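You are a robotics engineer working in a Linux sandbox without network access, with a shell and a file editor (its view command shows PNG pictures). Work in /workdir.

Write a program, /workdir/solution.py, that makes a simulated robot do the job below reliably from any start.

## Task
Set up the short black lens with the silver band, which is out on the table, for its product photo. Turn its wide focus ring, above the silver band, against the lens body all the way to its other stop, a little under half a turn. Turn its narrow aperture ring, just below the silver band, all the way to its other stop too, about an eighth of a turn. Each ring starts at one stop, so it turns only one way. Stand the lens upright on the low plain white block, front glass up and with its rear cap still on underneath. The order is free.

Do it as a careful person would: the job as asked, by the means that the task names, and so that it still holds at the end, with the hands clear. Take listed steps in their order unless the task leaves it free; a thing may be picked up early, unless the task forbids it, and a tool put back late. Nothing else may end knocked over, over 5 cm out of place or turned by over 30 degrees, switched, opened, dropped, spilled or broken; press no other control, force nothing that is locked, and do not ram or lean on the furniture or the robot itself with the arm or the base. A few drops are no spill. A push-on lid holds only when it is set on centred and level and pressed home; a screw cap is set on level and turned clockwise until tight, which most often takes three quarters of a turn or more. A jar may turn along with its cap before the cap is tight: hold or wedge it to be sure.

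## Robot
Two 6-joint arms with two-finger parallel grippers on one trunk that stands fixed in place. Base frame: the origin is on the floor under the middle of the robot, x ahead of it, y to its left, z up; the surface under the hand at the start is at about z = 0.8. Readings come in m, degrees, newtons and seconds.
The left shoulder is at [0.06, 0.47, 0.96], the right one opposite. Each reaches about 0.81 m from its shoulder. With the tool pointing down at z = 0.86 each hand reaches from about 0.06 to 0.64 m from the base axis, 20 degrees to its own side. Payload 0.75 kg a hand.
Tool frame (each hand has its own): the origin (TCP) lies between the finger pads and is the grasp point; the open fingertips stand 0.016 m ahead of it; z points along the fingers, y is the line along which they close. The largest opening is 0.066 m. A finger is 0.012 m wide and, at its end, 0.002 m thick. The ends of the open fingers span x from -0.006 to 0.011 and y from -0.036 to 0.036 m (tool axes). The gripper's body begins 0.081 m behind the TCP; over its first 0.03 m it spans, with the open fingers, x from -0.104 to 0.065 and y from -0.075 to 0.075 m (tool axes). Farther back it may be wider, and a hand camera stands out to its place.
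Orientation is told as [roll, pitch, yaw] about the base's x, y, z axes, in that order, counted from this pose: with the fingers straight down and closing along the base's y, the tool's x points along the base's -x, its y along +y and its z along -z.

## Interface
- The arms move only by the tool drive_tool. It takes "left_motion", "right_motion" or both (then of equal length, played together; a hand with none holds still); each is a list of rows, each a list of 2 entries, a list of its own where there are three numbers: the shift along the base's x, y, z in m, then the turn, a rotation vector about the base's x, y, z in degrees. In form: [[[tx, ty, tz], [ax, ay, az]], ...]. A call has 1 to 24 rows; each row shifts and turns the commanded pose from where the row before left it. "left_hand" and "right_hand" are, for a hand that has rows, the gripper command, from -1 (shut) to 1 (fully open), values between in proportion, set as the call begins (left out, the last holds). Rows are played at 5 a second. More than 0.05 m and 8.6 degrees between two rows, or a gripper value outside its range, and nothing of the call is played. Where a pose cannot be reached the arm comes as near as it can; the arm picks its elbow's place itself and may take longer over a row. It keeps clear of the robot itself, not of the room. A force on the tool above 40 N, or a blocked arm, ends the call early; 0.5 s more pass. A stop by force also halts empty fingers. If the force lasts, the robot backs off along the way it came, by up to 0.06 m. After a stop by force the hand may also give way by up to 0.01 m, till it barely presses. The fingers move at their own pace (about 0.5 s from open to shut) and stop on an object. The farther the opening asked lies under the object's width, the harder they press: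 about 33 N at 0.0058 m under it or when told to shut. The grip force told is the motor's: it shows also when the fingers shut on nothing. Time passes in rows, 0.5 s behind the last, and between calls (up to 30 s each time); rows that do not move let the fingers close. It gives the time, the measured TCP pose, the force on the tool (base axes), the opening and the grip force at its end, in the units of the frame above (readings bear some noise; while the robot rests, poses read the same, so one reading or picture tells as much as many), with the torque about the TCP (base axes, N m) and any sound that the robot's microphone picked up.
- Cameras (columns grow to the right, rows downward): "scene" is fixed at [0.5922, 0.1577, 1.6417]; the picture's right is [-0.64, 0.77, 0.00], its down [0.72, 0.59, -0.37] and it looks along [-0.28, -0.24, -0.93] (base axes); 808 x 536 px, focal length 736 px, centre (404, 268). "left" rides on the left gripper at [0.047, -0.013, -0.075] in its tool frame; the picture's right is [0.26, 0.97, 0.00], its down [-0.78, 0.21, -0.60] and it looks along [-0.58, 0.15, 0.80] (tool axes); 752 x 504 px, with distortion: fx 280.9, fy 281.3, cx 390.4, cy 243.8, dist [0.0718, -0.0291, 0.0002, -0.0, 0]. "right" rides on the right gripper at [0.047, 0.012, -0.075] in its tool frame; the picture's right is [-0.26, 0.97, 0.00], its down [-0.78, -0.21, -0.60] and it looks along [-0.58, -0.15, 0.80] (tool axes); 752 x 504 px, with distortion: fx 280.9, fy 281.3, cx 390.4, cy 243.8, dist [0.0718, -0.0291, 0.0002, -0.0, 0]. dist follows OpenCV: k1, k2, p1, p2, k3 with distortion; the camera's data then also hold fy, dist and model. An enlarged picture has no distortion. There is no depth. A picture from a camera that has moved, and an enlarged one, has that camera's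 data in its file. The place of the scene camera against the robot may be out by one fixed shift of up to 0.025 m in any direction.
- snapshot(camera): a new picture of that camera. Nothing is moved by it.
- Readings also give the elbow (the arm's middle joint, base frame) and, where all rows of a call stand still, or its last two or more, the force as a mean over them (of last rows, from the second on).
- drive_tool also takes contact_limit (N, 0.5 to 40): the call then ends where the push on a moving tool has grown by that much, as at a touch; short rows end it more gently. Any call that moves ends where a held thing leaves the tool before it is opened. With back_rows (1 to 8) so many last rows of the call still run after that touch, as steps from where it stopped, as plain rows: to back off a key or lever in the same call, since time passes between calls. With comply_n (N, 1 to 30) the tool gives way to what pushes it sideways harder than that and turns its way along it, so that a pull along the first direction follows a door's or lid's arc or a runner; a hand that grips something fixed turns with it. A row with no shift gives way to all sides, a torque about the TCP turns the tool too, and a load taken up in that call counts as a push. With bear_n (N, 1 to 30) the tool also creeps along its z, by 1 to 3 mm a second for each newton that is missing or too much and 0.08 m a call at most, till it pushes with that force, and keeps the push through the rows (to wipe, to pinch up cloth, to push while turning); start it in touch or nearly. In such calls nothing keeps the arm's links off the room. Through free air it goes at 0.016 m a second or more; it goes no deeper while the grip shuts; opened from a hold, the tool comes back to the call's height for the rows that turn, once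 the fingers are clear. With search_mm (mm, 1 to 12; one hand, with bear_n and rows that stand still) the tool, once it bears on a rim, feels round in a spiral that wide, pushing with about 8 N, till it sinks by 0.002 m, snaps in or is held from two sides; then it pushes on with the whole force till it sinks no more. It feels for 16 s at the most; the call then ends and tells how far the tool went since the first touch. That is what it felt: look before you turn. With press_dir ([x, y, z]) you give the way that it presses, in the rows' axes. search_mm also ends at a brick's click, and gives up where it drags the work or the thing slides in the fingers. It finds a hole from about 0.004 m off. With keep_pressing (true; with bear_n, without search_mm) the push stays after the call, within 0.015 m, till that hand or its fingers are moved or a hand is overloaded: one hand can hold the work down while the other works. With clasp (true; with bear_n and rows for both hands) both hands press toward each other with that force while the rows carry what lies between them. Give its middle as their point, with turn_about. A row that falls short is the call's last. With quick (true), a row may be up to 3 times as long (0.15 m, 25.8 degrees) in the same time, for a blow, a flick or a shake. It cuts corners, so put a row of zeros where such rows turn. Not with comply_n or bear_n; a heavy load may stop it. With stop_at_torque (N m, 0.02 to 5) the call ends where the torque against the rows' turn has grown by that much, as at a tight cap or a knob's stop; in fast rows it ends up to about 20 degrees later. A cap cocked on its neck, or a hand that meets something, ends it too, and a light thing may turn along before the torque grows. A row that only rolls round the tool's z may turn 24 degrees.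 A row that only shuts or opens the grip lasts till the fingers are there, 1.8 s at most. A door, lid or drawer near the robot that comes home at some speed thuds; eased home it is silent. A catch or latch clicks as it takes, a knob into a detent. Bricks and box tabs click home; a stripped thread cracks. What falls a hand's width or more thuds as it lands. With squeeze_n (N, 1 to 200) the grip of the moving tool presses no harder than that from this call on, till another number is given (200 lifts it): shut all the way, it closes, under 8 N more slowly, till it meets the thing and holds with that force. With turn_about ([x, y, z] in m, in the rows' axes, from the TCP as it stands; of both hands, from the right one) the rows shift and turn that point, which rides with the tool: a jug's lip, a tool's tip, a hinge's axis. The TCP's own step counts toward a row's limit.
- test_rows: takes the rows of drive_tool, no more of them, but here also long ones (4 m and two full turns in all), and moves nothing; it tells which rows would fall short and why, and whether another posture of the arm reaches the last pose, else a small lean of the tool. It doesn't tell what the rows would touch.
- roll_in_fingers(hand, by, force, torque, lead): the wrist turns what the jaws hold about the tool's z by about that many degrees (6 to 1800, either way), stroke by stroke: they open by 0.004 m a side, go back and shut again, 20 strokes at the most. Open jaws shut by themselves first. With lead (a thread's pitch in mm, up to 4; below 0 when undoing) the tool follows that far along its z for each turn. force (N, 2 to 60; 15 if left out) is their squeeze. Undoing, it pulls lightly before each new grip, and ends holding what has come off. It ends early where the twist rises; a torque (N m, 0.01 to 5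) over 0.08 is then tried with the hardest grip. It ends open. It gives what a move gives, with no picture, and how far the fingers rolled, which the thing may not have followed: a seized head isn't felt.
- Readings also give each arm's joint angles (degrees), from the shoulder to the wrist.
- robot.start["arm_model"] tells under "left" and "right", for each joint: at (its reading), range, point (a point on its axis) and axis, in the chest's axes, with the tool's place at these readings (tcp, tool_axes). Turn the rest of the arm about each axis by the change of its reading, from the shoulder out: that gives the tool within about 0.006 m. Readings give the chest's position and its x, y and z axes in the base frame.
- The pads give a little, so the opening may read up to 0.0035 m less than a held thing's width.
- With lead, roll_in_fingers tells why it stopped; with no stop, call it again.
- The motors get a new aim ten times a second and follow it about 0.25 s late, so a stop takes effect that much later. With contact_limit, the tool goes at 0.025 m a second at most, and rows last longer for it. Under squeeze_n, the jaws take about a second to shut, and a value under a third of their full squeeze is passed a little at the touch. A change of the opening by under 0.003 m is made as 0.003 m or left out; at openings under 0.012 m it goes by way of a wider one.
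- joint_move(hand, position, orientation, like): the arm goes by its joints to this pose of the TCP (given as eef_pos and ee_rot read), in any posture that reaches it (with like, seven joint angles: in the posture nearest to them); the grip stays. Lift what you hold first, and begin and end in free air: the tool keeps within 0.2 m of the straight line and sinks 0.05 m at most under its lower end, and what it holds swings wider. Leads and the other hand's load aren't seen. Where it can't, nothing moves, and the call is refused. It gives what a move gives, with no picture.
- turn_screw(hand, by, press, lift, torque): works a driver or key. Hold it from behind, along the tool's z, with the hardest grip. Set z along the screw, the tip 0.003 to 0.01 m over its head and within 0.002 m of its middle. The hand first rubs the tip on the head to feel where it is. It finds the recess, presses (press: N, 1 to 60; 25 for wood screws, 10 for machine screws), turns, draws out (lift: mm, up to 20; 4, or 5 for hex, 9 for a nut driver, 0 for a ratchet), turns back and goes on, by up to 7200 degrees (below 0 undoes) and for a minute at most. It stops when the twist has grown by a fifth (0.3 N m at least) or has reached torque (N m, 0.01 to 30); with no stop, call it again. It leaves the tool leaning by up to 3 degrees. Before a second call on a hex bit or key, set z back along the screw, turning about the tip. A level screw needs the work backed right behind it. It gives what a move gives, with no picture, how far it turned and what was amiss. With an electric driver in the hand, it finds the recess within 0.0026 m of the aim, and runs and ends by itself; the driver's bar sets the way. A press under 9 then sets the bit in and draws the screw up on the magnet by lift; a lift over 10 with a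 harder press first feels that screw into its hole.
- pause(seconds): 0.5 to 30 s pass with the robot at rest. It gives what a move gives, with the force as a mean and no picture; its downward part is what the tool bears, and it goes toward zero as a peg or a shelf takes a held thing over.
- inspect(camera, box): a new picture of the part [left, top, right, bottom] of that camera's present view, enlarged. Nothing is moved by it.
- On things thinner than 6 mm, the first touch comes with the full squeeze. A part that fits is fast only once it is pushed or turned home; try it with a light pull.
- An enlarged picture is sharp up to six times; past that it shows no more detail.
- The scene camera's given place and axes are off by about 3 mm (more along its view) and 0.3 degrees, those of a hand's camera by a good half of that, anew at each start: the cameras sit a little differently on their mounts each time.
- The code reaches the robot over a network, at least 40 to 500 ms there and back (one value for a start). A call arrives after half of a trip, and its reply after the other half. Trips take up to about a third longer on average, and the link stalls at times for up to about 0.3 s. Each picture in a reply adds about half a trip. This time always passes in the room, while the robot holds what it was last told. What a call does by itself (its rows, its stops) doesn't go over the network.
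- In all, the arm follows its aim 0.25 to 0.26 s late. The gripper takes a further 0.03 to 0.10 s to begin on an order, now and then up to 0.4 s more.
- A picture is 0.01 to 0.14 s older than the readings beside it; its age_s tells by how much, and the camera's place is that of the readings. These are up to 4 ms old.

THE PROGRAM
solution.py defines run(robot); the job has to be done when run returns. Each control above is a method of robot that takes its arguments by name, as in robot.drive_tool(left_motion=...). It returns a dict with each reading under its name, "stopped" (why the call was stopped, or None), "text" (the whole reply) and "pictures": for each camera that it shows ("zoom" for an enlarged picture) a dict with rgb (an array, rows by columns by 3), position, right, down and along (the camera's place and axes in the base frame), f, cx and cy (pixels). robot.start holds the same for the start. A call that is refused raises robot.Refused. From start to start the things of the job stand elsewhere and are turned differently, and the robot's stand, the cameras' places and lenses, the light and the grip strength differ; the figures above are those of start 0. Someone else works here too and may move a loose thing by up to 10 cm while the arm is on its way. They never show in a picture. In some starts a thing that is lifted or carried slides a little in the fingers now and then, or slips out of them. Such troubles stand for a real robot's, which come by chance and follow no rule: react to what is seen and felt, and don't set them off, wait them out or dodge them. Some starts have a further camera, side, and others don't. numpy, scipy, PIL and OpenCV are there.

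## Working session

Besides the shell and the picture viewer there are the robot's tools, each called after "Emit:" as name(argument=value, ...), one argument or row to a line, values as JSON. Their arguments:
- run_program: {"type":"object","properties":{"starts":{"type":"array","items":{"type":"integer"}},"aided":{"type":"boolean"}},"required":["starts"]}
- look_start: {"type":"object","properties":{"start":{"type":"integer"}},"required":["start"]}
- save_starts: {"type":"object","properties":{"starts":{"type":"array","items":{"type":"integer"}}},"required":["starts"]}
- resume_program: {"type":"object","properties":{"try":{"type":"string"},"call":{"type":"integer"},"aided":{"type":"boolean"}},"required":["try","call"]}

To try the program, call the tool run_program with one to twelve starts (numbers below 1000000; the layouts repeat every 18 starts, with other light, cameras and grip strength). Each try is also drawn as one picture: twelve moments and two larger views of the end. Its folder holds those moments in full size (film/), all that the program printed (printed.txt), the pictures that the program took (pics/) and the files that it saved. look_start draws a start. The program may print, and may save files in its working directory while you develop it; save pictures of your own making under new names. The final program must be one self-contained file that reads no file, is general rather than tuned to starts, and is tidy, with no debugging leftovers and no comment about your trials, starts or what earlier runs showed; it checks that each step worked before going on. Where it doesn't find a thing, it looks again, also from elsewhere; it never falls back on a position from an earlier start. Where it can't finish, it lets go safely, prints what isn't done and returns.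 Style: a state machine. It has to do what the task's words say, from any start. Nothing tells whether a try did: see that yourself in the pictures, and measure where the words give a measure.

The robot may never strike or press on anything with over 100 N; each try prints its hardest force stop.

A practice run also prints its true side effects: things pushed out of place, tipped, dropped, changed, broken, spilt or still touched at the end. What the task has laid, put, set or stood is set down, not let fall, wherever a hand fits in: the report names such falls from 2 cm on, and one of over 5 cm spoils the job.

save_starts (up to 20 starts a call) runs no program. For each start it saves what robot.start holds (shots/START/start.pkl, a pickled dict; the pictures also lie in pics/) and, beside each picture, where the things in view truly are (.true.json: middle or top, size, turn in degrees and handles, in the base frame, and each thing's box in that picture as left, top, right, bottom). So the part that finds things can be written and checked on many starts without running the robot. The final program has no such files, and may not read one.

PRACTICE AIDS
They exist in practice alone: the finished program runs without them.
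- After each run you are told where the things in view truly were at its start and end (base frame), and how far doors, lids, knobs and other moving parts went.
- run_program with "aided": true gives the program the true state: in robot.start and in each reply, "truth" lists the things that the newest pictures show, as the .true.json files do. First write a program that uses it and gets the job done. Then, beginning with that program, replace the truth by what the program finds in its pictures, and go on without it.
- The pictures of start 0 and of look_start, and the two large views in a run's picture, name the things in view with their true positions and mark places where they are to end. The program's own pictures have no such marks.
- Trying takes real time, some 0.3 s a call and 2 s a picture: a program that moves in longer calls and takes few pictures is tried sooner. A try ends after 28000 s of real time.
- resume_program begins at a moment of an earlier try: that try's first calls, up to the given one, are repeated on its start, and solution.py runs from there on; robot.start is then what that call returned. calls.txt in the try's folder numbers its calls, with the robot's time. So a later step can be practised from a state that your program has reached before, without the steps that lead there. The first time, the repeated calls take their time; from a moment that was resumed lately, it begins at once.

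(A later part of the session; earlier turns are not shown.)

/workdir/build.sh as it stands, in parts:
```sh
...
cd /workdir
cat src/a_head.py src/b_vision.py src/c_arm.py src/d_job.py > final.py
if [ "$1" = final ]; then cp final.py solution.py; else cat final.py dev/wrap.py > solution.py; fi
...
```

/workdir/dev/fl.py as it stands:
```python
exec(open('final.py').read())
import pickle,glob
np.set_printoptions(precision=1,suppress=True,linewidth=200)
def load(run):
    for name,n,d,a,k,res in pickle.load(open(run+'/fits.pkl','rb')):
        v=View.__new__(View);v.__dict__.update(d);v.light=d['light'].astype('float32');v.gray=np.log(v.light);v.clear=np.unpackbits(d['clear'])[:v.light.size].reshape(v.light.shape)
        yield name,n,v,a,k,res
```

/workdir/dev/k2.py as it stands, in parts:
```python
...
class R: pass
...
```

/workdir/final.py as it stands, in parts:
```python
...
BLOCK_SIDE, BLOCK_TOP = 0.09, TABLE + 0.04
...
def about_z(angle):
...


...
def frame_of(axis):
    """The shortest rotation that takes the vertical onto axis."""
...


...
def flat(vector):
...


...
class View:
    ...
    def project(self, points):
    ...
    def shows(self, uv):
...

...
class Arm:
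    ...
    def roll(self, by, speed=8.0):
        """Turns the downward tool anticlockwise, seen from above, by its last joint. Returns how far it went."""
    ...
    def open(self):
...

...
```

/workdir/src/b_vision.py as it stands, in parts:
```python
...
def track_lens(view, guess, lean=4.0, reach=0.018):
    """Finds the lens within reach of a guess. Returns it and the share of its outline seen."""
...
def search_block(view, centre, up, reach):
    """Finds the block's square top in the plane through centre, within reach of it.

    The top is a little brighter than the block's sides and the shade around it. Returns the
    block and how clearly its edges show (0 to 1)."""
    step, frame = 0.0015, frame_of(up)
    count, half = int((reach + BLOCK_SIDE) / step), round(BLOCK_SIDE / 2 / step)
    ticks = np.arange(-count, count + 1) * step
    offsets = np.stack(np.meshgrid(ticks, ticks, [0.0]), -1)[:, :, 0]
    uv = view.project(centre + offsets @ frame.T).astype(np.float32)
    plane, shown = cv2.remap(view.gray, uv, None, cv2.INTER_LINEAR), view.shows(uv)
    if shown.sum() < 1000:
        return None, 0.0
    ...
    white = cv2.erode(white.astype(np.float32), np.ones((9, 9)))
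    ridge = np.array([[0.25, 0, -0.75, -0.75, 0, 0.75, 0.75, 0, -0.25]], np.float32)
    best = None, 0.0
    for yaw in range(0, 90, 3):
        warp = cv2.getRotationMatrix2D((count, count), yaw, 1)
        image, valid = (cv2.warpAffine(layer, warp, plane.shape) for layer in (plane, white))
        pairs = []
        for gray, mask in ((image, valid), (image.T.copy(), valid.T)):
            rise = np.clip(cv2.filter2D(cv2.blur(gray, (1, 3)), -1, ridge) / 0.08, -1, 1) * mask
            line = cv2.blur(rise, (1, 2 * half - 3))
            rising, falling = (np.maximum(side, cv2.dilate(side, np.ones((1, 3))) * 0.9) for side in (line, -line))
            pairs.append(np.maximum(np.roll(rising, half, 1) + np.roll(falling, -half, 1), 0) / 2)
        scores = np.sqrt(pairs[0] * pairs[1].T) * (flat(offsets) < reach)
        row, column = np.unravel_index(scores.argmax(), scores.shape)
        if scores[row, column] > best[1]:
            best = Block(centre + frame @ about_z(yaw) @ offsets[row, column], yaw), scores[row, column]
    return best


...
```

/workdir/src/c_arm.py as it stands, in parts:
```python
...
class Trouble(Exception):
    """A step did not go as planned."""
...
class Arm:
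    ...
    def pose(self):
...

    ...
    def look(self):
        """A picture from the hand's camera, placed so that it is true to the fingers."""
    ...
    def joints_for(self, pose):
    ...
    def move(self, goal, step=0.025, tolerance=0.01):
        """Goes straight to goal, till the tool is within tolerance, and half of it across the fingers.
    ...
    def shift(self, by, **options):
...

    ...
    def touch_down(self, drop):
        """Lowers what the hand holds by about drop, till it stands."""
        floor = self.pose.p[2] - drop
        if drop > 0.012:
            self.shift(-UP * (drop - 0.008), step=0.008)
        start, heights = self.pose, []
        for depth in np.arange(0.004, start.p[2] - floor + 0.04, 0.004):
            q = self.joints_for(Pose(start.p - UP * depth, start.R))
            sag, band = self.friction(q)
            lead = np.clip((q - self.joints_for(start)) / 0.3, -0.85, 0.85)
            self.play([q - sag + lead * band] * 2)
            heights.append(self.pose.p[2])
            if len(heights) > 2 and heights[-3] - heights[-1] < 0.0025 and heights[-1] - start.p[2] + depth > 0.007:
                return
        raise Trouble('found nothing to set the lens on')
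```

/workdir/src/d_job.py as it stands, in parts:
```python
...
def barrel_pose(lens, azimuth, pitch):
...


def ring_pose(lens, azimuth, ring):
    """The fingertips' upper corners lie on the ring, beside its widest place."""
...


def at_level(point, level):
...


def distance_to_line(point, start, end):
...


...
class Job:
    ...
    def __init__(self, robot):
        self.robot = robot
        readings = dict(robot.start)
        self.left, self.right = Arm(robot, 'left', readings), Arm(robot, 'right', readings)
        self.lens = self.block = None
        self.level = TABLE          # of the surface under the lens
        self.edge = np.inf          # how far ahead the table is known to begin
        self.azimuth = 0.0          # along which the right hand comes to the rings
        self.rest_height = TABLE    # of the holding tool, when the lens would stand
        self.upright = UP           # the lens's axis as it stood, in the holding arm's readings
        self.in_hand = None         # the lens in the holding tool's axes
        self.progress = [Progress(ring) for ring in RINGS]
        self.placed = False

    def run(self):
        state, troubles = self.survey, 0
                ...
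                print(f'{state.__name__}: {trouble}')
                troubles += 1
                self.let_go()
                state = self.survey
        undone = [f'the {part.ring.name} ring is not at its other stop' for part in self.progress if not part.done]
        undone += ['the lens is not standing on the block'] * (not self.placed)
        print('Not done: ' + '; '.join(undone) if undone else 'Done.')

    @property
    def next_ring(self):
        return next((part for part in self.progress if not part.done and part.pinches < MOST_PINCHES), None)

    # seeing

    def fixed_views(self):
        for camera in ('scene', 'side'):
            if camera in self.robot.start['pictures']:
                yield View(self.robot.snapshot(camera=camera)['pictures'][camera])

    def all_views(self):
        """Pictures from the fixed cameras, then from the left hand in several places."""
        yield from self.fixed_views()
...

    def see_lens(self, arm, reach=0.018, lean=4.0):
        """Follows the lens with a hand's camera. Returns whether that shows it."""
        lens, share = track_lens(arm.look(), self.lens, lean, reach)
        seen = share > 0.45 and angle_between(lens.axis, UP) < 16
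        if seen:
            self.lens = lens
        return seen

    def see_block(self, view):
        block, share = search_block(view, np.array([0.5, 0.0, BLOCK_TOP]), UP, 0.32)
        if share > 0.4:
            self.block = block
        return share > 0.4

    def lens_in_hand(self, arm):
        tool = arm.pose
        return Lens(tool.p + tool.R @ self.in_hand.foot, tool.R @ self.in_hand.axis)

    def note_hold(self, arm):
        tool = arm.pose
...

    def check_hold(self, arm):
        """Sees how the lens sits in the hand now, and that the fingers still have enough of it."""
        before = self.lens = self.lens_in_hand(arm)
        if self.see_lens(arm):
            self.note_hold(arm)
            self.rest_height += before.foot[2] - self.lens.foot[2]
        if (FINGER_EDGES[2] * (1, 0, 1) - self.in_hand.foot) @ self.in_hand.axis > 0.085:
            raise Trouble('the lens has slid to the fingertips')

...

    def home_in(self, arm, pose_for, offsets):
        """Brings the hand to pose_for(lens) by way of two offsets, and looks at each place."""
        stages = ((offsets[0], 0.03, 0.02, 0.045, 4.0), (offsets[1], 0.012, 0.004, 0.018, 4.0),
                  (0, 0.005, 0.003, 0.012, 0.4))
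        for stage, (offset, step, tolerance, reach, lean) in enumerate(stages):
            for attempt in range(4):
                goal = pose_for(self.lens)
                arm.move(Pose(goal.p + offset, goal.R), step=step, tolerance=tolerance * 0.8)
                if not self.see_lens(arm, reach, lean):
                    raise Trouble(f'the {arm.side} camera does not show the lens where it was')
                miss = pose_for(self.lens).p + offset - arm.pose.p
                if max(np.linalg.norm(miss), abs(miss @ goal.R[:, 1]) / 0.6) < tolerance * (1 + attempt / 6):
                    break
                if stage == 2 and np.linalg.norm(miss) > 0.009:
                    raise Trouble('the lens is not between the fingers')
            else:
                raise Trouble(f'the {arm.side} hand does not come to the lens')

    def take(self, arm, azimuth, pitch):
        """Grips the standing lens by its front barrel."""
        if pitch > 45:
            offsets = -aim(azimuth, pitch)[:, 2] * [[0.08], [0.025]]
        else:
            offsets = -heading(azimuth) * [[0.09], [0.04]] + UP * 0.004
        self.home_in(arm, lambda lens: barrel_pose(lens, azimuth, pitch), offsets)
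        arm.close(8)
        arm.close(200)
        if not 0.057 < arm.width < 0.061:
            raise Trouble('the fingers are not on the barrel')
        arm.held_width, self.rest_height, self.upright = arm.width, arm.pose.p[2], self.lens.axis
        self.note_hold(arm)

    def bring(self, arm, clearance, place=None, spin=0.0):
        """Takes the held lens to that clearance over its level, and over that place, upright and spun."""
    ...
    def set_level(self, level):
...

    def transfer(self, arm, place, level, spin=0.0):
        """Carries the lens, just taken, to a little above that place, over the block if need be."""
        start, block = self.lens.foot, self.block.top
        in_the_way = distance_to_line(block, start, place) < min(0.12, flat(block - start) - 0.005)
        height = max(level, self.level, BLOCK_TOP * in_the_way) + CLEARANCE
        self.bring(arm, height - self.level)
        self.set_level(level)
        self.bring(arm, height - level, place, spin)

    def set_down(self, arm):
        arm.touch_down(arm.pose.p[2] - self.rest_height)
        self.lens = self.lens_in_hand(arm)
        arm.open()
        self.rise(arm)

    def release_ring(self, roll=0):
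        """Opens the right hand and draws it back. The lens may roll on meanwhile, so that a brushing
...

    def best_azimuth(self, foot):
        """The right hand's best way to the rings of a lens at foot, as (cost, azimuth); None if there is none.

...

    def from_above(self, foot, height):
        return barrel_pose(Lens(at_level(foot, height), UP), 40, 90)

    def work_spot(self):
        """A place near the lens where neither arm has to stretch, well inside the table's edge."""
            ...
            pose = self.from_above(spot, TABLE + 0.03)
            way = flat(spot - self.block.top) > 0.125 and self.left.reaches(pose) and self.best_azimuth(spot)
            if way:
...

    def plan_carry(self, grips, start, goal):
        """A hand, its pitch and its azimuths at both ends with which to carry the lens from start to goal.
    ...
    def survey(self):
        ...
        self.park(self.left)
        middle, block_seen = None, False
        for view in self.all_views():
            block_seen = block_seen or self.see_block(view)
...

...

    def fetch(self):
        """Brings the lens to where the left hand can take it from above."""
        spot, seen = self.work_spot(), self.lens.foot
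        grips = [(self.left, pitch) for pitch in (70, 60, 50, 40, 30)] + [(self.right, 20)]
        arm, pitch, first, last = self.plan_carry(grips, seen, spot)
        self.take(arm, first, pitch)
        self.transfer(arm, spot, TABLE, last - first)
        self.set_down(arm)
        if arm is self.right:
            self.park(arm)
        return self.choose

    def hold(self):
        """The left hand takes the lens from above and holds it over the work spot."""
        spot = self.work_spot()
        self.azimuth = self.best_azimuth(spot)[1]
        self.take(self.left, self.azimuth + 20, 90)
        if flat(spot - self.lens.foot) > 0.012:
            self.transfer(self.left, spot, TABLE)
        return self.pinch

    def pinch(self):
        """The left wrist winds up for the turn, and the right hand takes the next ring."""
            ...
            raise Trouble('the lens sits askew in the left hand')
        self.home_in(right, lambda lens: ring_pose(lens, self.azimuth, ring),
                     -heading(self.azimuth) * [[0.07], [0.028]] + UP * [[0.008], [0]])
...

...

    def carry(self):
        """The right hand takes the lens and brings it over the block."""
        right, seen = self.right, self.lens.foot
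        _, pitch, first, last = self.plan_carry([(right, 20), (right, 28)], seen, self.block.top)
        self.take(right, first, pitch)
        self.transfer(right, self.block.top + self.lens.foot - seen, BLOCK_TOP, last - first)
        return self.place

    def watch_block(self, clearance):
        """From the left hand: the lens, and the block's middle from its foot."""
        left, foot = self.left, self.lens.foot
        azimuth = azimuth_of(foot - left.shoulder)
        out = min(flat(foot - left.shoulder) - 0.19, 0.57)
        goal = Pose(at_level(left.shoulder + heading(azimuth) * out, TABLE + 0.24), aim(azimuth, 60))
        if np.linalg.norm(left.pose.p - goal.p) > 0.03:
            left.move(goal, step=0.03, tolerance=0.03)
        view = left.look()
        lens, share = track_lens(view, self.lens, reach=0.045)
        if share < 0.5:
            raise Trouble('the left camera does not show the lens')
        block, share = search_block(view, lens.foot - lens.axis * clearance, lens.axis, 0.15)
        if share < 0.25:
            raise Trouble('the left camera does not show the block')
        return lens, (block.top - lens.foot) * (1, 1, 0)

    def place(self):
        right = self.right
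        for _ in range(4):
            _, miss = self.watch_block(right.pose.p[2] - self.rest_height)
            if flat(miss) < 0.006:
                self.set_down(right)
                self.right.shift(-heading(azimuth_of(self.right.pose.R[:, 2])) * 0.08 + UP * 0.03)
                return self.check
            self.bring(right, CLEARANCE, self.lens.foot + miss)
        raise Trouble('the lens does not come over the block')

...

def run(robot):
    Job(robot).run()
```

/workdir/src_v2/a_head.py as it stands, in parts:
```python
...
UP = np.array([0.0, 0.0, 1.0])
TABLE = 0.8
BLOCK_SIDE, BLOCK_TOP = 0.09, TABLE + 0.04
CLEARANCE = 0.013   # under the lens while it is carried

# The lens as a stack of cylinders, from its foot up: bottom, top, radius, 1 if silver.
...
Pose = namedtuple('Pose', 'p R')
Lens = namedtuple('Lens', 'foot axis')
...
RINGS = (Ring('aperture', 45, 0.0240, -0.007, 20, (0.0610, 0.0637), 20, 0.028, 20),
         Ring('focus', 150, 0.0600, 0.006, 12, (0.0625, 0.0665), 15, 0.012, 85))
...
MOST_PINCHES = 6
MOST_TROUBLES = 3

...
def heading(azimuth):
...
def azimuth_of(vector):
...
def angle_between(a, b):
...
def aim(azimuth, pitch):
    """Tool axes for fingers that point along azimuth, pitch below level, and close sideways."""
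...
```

```bash
cd /workdir; cat > dev/b2.py <<'P'
exec(open('dev/fl.py').read())
import sys
def sb(view, centre, up, reach, mode):
    step, frame = 0.0015, frame_of(up)
    count, half = int((reach + BLOCK_SIDE) / step), round(BLOCK_SIDE / 2 / step)
    ticks = np.arange(-count, count + 1) * step
    offsets = np.stack(np.meshgrid(ticks, ticks, [0.0]), -1)[:, :, 0]
    uv = view.project(centre + offsets @ frame.T).astype(np.float32)
    plane, shown = cv2.remap(view.gray, uv, None, cv2.INTER_LINEAR), view.shows(uv)
    white = shown & (plane > np.percentile(plane[shown], 85) - 0.7)
    white = cv2.erode(white.astype(np.float32), np.ones((9, 9)))
    ridge = np.array([[0.25, 0, -0.75, -0.75, 0, 0.75, 0.75, 0, -0.25]], np.float32)
    if 'r' in mode: ridge = np.array([[0.3,0.3, 0, -1.05, -0.55, 0, 0.55, 1.05, 0, -0.3,-0.3]], np.float32)
    S=[];Pts=[]
    for yaw in range(0, 90, 3):
        warp = cv2.getRotationMatrix2D((count, count), yaw, 1)
        image, valid = (cv2.warpAffine(layer, warp, plane.shape) for layer in (plane, white))
        pairs = []
        for gray, mask in ((image, valid), (image.T.copy(), valid.T)):
            rise = np.clip(cv2.filter2D(cv2.blur(gray, (1, 3)), -1, ridge) / (0.04 if 's' in mode else 0.08), -1, 1) * mask
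            line = cv2.blur(rise, (1, 2 * half - 3))
            rising, falling = (np.maximum(side, cv2.dilate(side, np.ones((1, 3))) * 0.9) for side in (line, -line))
            if 'a' in mode: rising,falling=np.maximum(rising,falling*.4),np.maximum(falling,rising*.4)
            inner=cv2.dilate(abs(line),np.ones((1,2*half-13)))
            p=(np.roll(rising, half, 1) + np.roll(falling, -half, 1))/2
            if 'i' in mode: p=p*(1-inner)
            pairs.append(np.maximum(p, 0))
        sc=(np.sqrt(pairs[0] * pairs[1].T) if 'm' not in mode else (pairs[0]+pairs[1].T)/2) * (flat(offsets) < reach)
        m=sc>sc.max()*.5;S.append(sc[m]);Pts.append(centre+offsets[m]@(frame@about_z(yaw)).T)
    S,Pts=np.concatenate(S),np.vstack(Pts);return S,Pts
if __name__=='__main__':
  modes=sys.argv[1:]
  for run in sorted(glob.glob('runs/01[1245]*')):
    try: L=list(load(run))
    except FileNotFoundError: continue
    first=True
    for name,n,v,a,k,res in L:
        if name=='search_block' and (a[2]<.2 or first and '014' in run):
            first=False;o=f'{run[5:]:12s} {n:3d} {a[2]}'
            for mode in modes:
                S,Q=sb(v,*a,mode);d=flat(Q-res[0][0]);near=d<.008
                o+=f' | {S[near].max() if near.any() else 0:.2f} {S[d>.012].max() if (d>.012).any() else 0:.2f}'
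            print(o)
P
python3 dev/b2.py - i ir irs ira iras
```

```text
012_start3    39 0.15 | 0.44 0.28 | 0.30 0.17 | 0.46 0.19 | 0.46 0.26 | 0.46 0.19 | 0.46 0.26
012_start3    42 0.15 | 0.36 0.26 | 0.27 0.16 | 0.41 0.23 | 0.43 0.29 | 0.41 0.23 | 0.43 0.29
012_start3    44 0.15 | 0.34 0.25 | 0.27 0.19 | 0.41 0.23 | 0.43 0.24 | 0.41 0.23 | 0.43 0.24
014_start0     1 0.32 | 0.90 0.26 | 0.86 0.19 | 0.85 0.17 | 0.84 0.23 | 0.85 0.17 | 0.84 0.23
014_start0    32 0.15 | 0.34 0.19 | 0.22 0.14 | 0.38 0.16 | 0.40 0.22 | 0.38 0.19 | 0.40 0.22
014_start0    34 0.15 | 0.36 0.19 | 0.26 0.14 | 0.34 0.20 | 0.37 0.24 | 0.34 0.20 | 0.37 0.24
014_start1     1 0.32 | 1.00 0.25 | 0.92 0.20 | 0.91 0.20 | 0.83 0.23 | 0.91 0.20 | 0.83 0.23
014_start1    36 0.15 | 0.47 0.27 | 0.32 0.18 | 0.51 0.17 | 0.58 0.21 | 0.51 0.17 | 0.58 0.22
014_start1    38 0.15 | 0.38 0.32 | 0.27 0.19 | 0.43 0.20 | 0.51 0.23 | 0.43 0.20 | 0.51 0.23
014_start10    1 0.32 | 0.99 0.24 | 0.95 0.18 | 0.95 0.17 | 0.92 0.20 | 0.95 0.17 | 0.92 0.20
014_start10   31 0.15 | 0.33 0.30 | 0.20 0.17 | 0.44 0.27 | 0.48 0.25 | 0.44 0.27 | 0.48 0.25
014_start10   33 0.15 | 0.27 0.26 | 0.17 0.14 | 0.39 0.30 | 0.45 0.29 | 0.39 0.30 | 0.45 0.29
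014_start2     1 0.32 | 0.97 0.21 | 0.90 0.17 | 0.90 0.17 | 0.86 0.24 | 0.90 0.17 | 0.86 0.24
014_start2    32 0.15 | 0.44 0.27 | 0.26 0.15 | 0.38 0.17 | 0.42 0.21 | 0.40 0.17 | 0.44 0.21
014_start2    35 0.15 | 0.37 0.26 | 0.24 0.14 | 0.37 0.21 | 0.39 0.22 | 0.37 0.21 | 0.40 0.22
014_start2    37 0.15 | 0.35 0.25 | 0.27 0.13 | 0.38 0.18 | 0.43 0.22 | 0.38 0.18 | 0.43 0.22
014_start4     1 0.32 | 0.78 0.27 | 0.74 0.19 | 0.76 0.19 | 0.74 0.25 | 0.76 0.19 | 0.74 0.25
014_start4    29 0.15 | 0.34 0.18 | 0.22 0.14 | 0.35 0.24 | 0.40 0.27 | 0.36 0.24 | 0.41 0.27
014_start4    31 0.15 | 0.28 0.15 | 0.22 0.14 | 0.31 0.28 | 0.40 0.32 | 0.31 0.28 | 0.40 0.32
014_start7     1 0.32 | 0.82 0.24 | 0.78 0.17 | 0.76 0.17 | 0.72 0.20 | 0.76 0.17 | 0.72 0.20
014_start7    42 0.15 | 0.39 0.28 | 0.27 0.16 | 0.41 0.23 | 0.43 0.28 | 0.45 0.24 | 0.47 0.29
014_start7    44 0.15 | 0.37 0.32 | 0.26 0.17 | 0.42 0.26 | 0.45 0.31 | 0.46 0.26 | 0.45 0.31
```

```bash
cd /workdir; python3 - <<'P'
import cv2,numpy as np
L=[('014_start0',27),('014_start0',28),('014_start7',36),('014_start7',37)]
ims=[cv2.imread(f'/workdir/runs/{r}/v{n:03d}.jpg') for r,n in L]
cv2.imwrite('/workdir/pics/a.jpg',np.vstack([np.hstack(ims[:2]),np.hstack(ims[2:])]))
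P
for r in runs/014*; do echo $r; grep -E "^(TAKE|PINCH|BRING|PLACE|CHECK)|track_lens" $r/trace.txt | sed -E 's/.*share ([0-9.]+).*/\1/; s/^(TAKE [a-z]+) [-0-9.]+ ([0-9]+)/\n\1 \2/; s/^BRING.*/b/; s/^PINCH/\nPINCH/' | tr '\n' ' ' | sed 's/  /\n  /g'; echo; done
```

```text
runs/014_start0
 TAKE left 70 0.95 0.92 0.88 b 0.87 b
  TAKE left 90 1.00 0.89 0.89 b 0.87 b 0.88
  PINCH b 0.89 0.75 0.76 0.77
  PINCH b 0.87 0.80 0.85 0.83 0.87 0.91
  TAKE right 20 0.78 0.75 0.59 b 0.50 b 0.60 PLACE 0.89 CHECK 0.99 
runs/014_start1
 TAKE left 60 0.94 0.87 0.89 b 0.90 b 0.87
  TAKE left 90 0.99 0.97 0.96 0.89
  PINCH b 0.90 b 0.90 0.76 0.74 0.75 0.79
  PINCH b 0.90 0.78 0.77 0.86 0.84 0.84 0.91
  TAKE right 20 0.81 0.77 0.76 0.74 0.56 0.57 b 0.52 b 0.60 PLACE 0.86 CHECK 0.98 
runs/014_start10
 TAKE left 90 0.99 0.99 0.93 0.92 0.93 b 0.93 b 0.93
  PINCH b 0.94 0.74 0.81 0.78 0.80
  PINCH b 0.94 0.78 0.84 0.83 0.83 0.90
  TAKE right 20 0.81 0.79 0.74 0.72 0.51 b 0.54 b 0.53 PLACE 0.84 CHECK 0.99 
runs/014_start2
 TAKE left 90 0.96 0.99 0.89 b 0.91 b 0.92
  PINCH b 0.90 0.78 0.77 0.70 0.75 0.72
  PINCH b 0.93 0.77 0.82 0.80 0.81 0.84 0.92
  TAKE right 20 0.74 0.85 0.67 0.67 0.58 0.53 b 0.49 b 0.58 PLACE 0.84 b 0.59 0.86 CHECK 0.98 
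runs/014_start4
 TAKE left 70 0.90 0.87 0.88 b 0.88 b 0.87
  TAKE left 90 1.00 0.99 0.89
  PINCH b 0.93 b 0.93 0.77 0.71 0.73
  PINCH b 0.90 0.77 0.76 0.86 0.84
  TAKE right 20 0.84 0.78 0.53 b 0.58 b 0.59 PLACE 0.86 CHECK 0.99 
runs/014_start7
 TAKE left 50 0.93 0.93 0.91 0.94 b 0.87 b
  TAKE left 60 0.95 0.95 0.89 0.88 b 0.88 b 0.85
  TAKE left 90 0.99 0.91 0.91
  PINCH b 0.90 b 0.90 0.81 0.72 0.70 0.75 0.75
  PINCH b 0.88 0.79 0.80 0.78 0.81 0.88
  TAKE right 20 0.75 0.78 0.62 0.53 0.54 b 0.52 b 0.58 PLACE 0.87 CHECK 0.98 
```

View /workdir/pics/a.jpg

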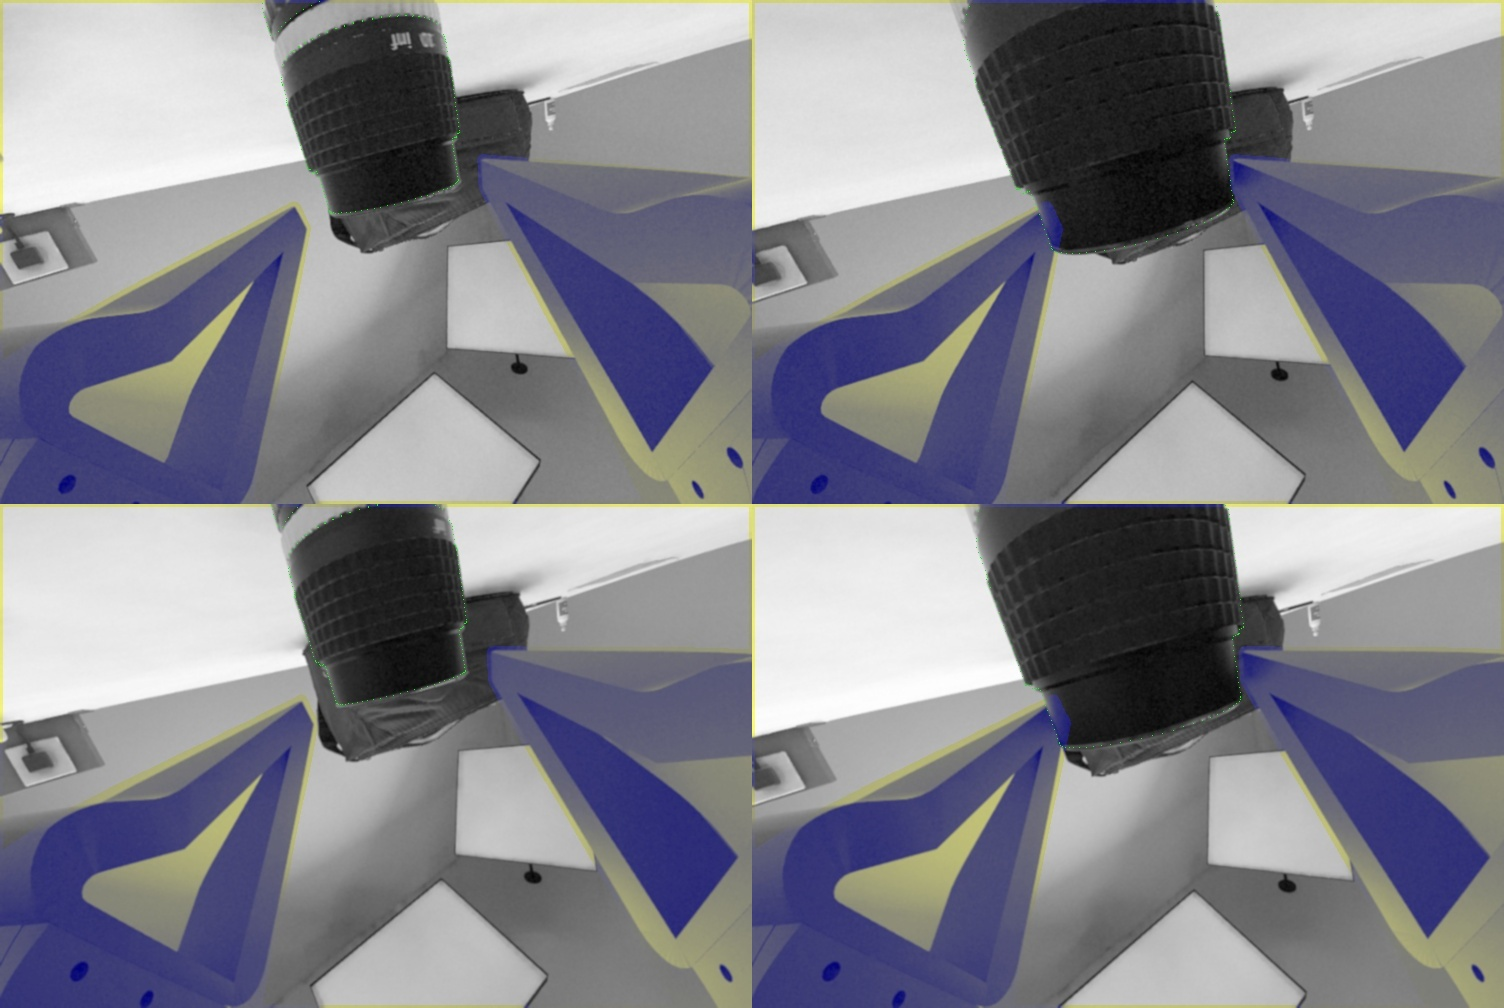

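```bash
cd /workdir; python3 - <<'P'
def sub(f,a,b,n=1):
    s=open(f).read();assert s.count(a)>=1,(f,a);open(f,'w').write(s.replace(a,b) if n==0 else s.replace(a,b,n))
def between(f,a,b,new):
    s=open(f).read();i=s.index(a);k=s.index(b,i);open(f,'w').write(s[:i]+new+s[k:])
V,A,J,H='src/b_vision.py','src/c_arm.py','src/d_job.py','src/a_head.py'
sub(V,"ridge = np.array([[0.25, 0, -0.75, -0.75, 0, 0.75, 0.75, 0, -0.25]], np.float32)","""ridge = np.array([[0.3, 0.3, 0, -1.05, -0.55, 0, 0.55, 1.05, 0, -0.3, -0.3]], np.float32)
    likely = (flat(offsets) < reach) * (0.85 + 0.15 * np.exp(-(flat(offsets) / 0.02) ** 2))""")
sub(V,"-1, ridge) / 0.08, -1, 1)","-1, ridge) / 0.045, -1, 1)")
sub(V,"""            pairs.append(np.maximum(np.roll(rising, half, 1) + np.roll(falling, -half, 1), 0) / 2)
        scores = np.sqrt(pairs[0] * pairs[1].T) * (flat(offsets) < reach)
""","""            plain = 1 - cv2.dilate(abs(line), np.ones((1, 2 * half - 13)))
            pairs.append(np.maximum((np.roll(rising, half, 1) + np.roll(falling, -half, 1)) * plain, 0) / 2)
        scores = np.sqrt(pairs[0] * pairs[1].T) * likely
""")
sub(V,"The top is a little brighter than the block's sides and the shade around it. Returns the\n    block and","The top is plain, and a little brighter than the block's sides and the shade around it. Returns\n    the block and")
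sub(H,"MOST_TROUBLES = 3","MOST_CARRIES = 5\nMOST_TROUBLES = 6")
sub(H,"CLEARANCE = 0.013   # under the lens while it is carried","CLEARANCE = 0.013    # under the lens while it is carried\nBLOCK_BERTH = 0.12   # from the block's middle to that of a lens on the table")
sub(J,"""    def see_lens(self, arm, reach=0.018, lean=4.0):
        \"\"\"Follows the lens with a hand's camera. Returns whether that shows it.\"\"\"
        lens, share = track_lens(arm.look(), self.lens, lean, reach)
        seen = share > 0.45 and angle_between(lens.axis, UP) < 16
""","""    def see_lens(self, arm, reach, lean):
        \"\"\"Follows the lens with a hand's camera, which from close by shows only a part. Returns whether it does.\"\"\"
        lens, share = track_lens(arm.look(), self.lens, lean, reach)
        seen = share > (0.45 if reach > 0.015 else 0.35) and angle_between(lens.axis, UP) < 16
""")
sub(J,"if self.see_lens(arm):\n            self.note_hold","if self.see_lens(arm, 0.015, 3.0):\n            self.note_hold")
between(J,"    def transfer(","    def set_down",'''    def transfer(self, arm, way, level, spin=0.0):
        """Carries the lens, just taken, along that way to a little above that level.

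        It stays low, except where it has to go over the block."""
        start, to_block = self.lens.foot, self.block.top - self.seen
        self.bring(arm, CLEARANCE)
        if self.level == TABLE and distance_to_line(to_block, 0 * way, way) < min(BLOCK_BERTH, flat(to_block) - 0.005):
            share = (flat(to_block) - BLOCK_BERTH) / flat(way)
            if share > 0.1:
                self.bring(arm, CLEARANCE, start + way * share, spin * share)
                spin *= 1 - share
            self.set_level(BLOCK_TOP)
            self.bring(arm, CLEARANCE)
        self.bring(arm, CLEARANCE, start + way, spin)
        self.set_level(level)

''')
print(open(J).read().count('self.transfer('))
P
grep -n "transfer\|self.level\b" src/d_job.py
```

```text
3
57:        self.level = TABLE          # of the surface under the lens
141:        gap = self.level + 0.15 - arm.pose.p[2]
189:        self.rest_height += level - self.level
190:        self.level = level
192:    def transfer(self, arm, way, level, spin=0.0):
198:        if self.level == TABLE and distance_to_line(to_block, 0 * way, way) < min(BLOCK_BERTH, flat(to_block) - 0.005):
319:                    self.level = self.lens.foot[2]
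325:            return self.carry if self.level == TABLE else self.check
326:        within_reach = self.left.reaches(self.from_above(self.lens.foot, self.level + 0.035), 0.8)
335:        self.transfer(arm, spot, TABLE, last - first)
347:            self.transfer(self.left, spot, TABLE)
399:        self.transfer(right, self.block.top + self.lens.foot - seen, BLOCK_TOP, last - first)
```

```bash
cd /workdir; cat > dev/ed.py <<'P'
def sub(f,a,b,n=1):
    s=open(f).read();assert s.count(a)>=1,(f,a);open(f,'w').write(s.replace(a,b) if n==0 else s.replace(a,b,n))
def between(f,a,b,new):
    s=open(f).read();i=s.index(a);k=s.index(b,i);open(f,'w').write(s[:i]+new+s[k:])
V,A,J,H='src/b_vision.py','src/c_arm.py','src/d_job.py','src/a_head.py'
P
python3 - <<'P'
exec(open('dev/ed.py').read())
between(J,"    def transfer(","    def set_down",'''    def transfer(self, arm, place, level, spin=0.0):
        """Carries the lens, just taken, to a little above that place. It stays low, except over the block."""
        start, block = self.lens.foot, self.block_middle
        self.bring(arm, CLEARANCE)
        in_the_way = distance_to_line(block, start, place) < min(BLOCK_BERTH, flat(block - start) - 0.005)
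        if self.level == TABLE and (in_the_way or level == BLOCK_TOP):
            share = (flat(block - start) - BLOCK_BERTH) / flat(place - start)
            if share > 0.1:
                self.bring(arm, CLEARANCE, start + (place - start) * share, spin * share)
                spin *= 1 - share
            self.set_level(BLOCK_TOP)
            self.bring(arm, CLEARANCE)
        self.bring(arm, CLEARANCE, place, spin)
        self.set_level(level)

''')
sub(J,"""        self.edge = np.inf          # how far ahead the table is known to begin
""","""        self.offset = np.zeros(3)   # of the working hand's readings against the survey
        self.edge = np.inf          # how far ahead the table is known to begin
""")
sub(J,"""        self.placed = False

""","""        self.carries = 0
        self.placed = False

""")
sub(J,"""    # seeing
""","""    @property
    def block_middle(self):
        return self.block.top + self.offset

    # seeing
""")
between(J,"    def see_block(","    def lens_in_hand",'''    def see_block(self, view):
        block, share = search_block(view, self.block.top if self.block else np.r_[0.5, 0, BLOCK_TOP], UP, 0.3)
        if share > 0.36:
            self.block = block
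        return share > 0.36

    def follow_block(self):
        """Sees whether someone has moved the block."""
        self.see_block(next(self.fixed_views()))

''')
sub(J,"""        self.home_in(arm, lambda lens: barrel_pose(lens, azimuth, pitch), offsets)
""","""        expected = self.lens.foot
        self.home_in(arm, lambda lens: barrel_pose(lens, azimuth, pitch), offsets)
        self.offset += (self.lens.foot - expected) * (1, 1, 0)
""")
sub(J,"""        self.note_hold(arm)

    def bring""","""        self.note_hold(arm)
        self.follow_block()

    def bring""")
between(J,"    def best_azimuth(","    def from_above",'''    def room_for_camera(self, foot, azimuth):
        """How far beside the block's middle the right hand's camera passes on its way to a lens at foot."""
        return distance_to_line(self.block_middle, foot - heading(azimuth) * 0.075, foot - heading(azimuth) * 0.2)

    def best_azimuth(self, foot):
        """The right hand's best way to the rings of a lens at foot, as (cost, azimuth); None if there is none."""
        lens, choices = Lens(at_level(foot, TABLE + 0.02), UP), []
        for azimuth in range(0, 61, 10):
            room, poses = self.room_for_camera(foot, azimuth), [ring_pose(lens, azimuth, ring) for ring in RINGS]
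            if room > BLOCK_BERTH and all(map(self.right.reaches, poses)):
                stretch = max(0, 72 - self.right.joints_for(poses[0])[2])
                choices.append((max(0, 0.15 - room) + abs(azimuth - 40) / 2000 + stretch / 200, azimuth))
        return min(choices, default=None)

''')
sub(J,"flat(spot - self.block.top) > 0.125 and","flat(spot - self.block_middle) > BLOCK_BERTH + 0.01 and")
sub(J,"""        middle, block_seen = None, False
""","""        middle, block_seen, self.offset = None, False, np.zeros(3)
""")
sub(J,"""            return self.carry if self.level == TABLE else self.check
""","""            self.placed = self.level == BLOCK_TOP and flat(self.lens.foot - self.block.top) < 0.013
            return None if self.placed or self.carries == MOST_CARRIES else self.carry
""")
between(J,"    def fetch(","    def pinch(",'''    def fetch(self):
        """Brings the lens to where the left hand can take it from above."""
        grips = [(self.left, pitch) for pitch in (70, 60, 50, 40, 30)] + [(self.right, 20)]
        arm, pitch, first, last = self.plan_carry(grips, self.lens.foot, self.work_spot())
        self.take(arm, first, pitch)
        self.transfer(arm, self.work_spot(), TABLE, last - first)
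        self.set_down(arm)
        if arm is self.right:
            self.back_off(arm)
            return self.survey
        return self.choose

    def hold(self):
        """The left hand takes the lens from above and holds it over the work spot."""
        self.take(self.left, 60, 90)
        spot = self.work_spot()
        self.azimuth = self.best_azimuth(spot)[1]
        if flat(spot - self.lens.foot) > 0.012:
            self.transfer(self.left, spot, TABLE)
        return self.pinch

''')
sub(J,"""        self.home_in(right, lambda lens: ring_pose(""","""        self.follow_block()
        if self.room_for_camera(self.lens.foot, self.azimuth) < BLOCK_BERTH - 0.02:
            raise Trouble('the block is in the way')
        self.home_in(right, lambda lens: ring_pose(""")
sub(J,"""    def home_in(""","""    def back_off(self, arm):
        arm.shift(-heading(azimuth_of(arm.pose.R[:, 2])) * 0.08 + UP * 0.03)

    def home_in(""")
between(J,"    def carry(","\n\ndef run(robot)",'''    def carry(self):
        """The right hand takes the lens and brings it over the block."""
        right = self.right
        self.carries += 1
        _, pitch, first, last = self.plan_carry([(right, 20), (right, 28)], self.lens.foot, self.block.top)
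        self.take(right, first, pitch)
        self.transfer(right, self.block_middle, BLOCK_TOP, last - first)
        return self.place

    def place(self):
        """Sets the lens down once the left hand's camera shows it over the block's middle."""
        left, right = self.left, self.right
        for _ in range(4):
            way = self.lens.foot - left.shoulder
            post = at_level(left.shoulder + heading(azimuth_of(way)) * min(flat(way) - 0.19, 0.57), TABLE + 0.24)
            if np.linalg.norm(left.pose.p - post) > 0.03:
                left.move(Pose(post, aim(azimuth_of(way), 60)), step=0.03, tolerance=0.03)
            view = left.look()
            lens, share = track_lens(view, self.lens, reach=0.045)
            if share < 0.5:
                raise Trouble('the left camera does not show the lens')
            under = lens.foot - lens.axis * (right.pose.p[2] - self.rest_height)
            block, share = search_block(view, under, lens.axis, 0.15)
            if share < 0.28:
                raise Trouble('the left camera does not show the block')
            miss = (block.top - under) * (1, 1, 0)
            if flat(miss) < 0.006:
                self.follow_block()
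                self.set_down(right)
                self.back_off(right)
                return self.survey
            self.bring(right, CLEARANCE, self.lens.foot + miss)
        raise Trouble('the lens does not come over the block')
''')
sub(J,"""                self.follow_block()
                self.set_down(right)""","""                self.set_down(right)""")
sub(A,"start.p[2] - floor + 0.04, 0.004","start.p[2] - floor + 0.06, 0.004")
P
./build.sh; python3 dev/k2.py | cut -c1-120
```

```text
 0 e0.28 L[0.49 0.09] B[ 0.509 -0.076] spot[0.42 0.1 ] left 70 -41 -46 q2=62 az 40 c 0.004 carry 20 43 26 [ 65.  63.  71
 1 e0.31 L[0.49 0.04] B[ 0.539 -0.118] spot[0.41 0.09] left 60 -45 -47 q2=63 az 40 c 0.000 carry 20 43 21 [ 65.  61.  75
 2 e0.24 L[0.44 0.09] B[ 0.452 -0.107] spot[0.41 0.09] az 40 c 0.000 carry 20 43 28 [ 65.  61.  75.  48. -33. -34.] 53.0
 3 e0.25 L[0.44 0.09] B[ 0.47  -0.073] spot[0.41 0.09] az 40 c 0.000 carry 20 43 29 [ 65.  61.  75.  48. -33. -34.] 53.0
 4 e0.35 L[0.54 0.14] B[0.552 0.02 ] spot[0.43 0.11] left 70 -35 -44 q2=59 az 50 c 0.014 carry 20 42 30 [ 60.  63.  70. 
 5 e0.29 L[0.49 0.04] B[ 0.531 -0.127] spot[0.41 0.09] left 60 -45 -47 q2=63 az 40 c 0.000 carry 20 43 21 [ 65.  61.  75
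 6 e0.28 L[0.49 0.09] B[ 0.514 -0.07 ] spot[0.42 0.1 ] left 70 -41 -46 q2=62 az 40 c 0.004 carry 20 43 26 [ 65.  63.  71
 7 e0.36 L[0.54 0.04] B[ 0.573 -0.118] spot[0.44 0.11] left 50 -42 -68 q2=62 az 50 c 0.022 carry 20 42 19 [ 59.  64.  68
 8 e0.25 L[0.44 0.09] B[ 0.465 -0.085] spot[0.42 0.1 ] az 40 c 0.004 carry 20 43 29 [ 65.  63.  71.  50. -31. -36.] 53.0
 9 e0.28 L[0.49 0.09] B[ 0.512 -0.049] spot[0.42 0.1 ] left 70 -41 -46 q2=62 az 40 c 0.003 carry 20 43 28 [ 65.  63.  71
10 e0.25 L[0.44 0.14] B[0.471 0.009] spot[0.38 0.11] az 40 c 0.000 carry 20 46 34 [ 70.  62.  73.  55. -34. -39.] 66.0 [
11 e0.31 L[0.49 0.09] B[ 0.532 -0.063] spot[0.42 0.1 ] left 70 -41 -46 q2=62 az 40 c 0.004 carry 20 43 26 [ 65.  63.  71
12 e0.25 L[0.44 0.09] B[ 0.485 -0.04 ] spot[0.42 0.1 ] az 40 c 0.004 carry 20 43 30 [ 65.  63.  71.  50. -31. -36.] 53.0
13 e0.29 L[0.49 0.09] B[ 0.531 -0.114] spot[0.42 0.1 ] left 70 -41 -46 q2=62 az 40 c 0.004 carry 20 43 22 [ 65.  63.  71
14 e0.34 L[0.54 0.04] B[ 0.57 -0.1 ] spot[0.42 0.1 ] left 50 -42 -71 q2=62 az 40 c 0.004 carry 20 43 21 [ 65.  63.  70. 
15 e0.29 L[0.49 0.09] B[ 0.5   -0.087] spot[0.42 0.1 ] left 70 -41 -46 q2=62 az 40 c 0.004 carry 20 43 26 [ 65.  63.  71
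16 e0.28 L[0.49 0.04] B[ 0.502 -0.152] spot[0.41 0.09] left 60 -45 -47 q2=63 az 40 c 0.000 carry 20 43 21 [ 65.  61.  75
17 e0.34 L[0.54 0.04] B[ 0.584 -0.098] spot[0.42 0.1 ] left 50 -42 -71 q2=62 az 40 c 0.004 carry 20 43 20 [ 65.  63.  71
```

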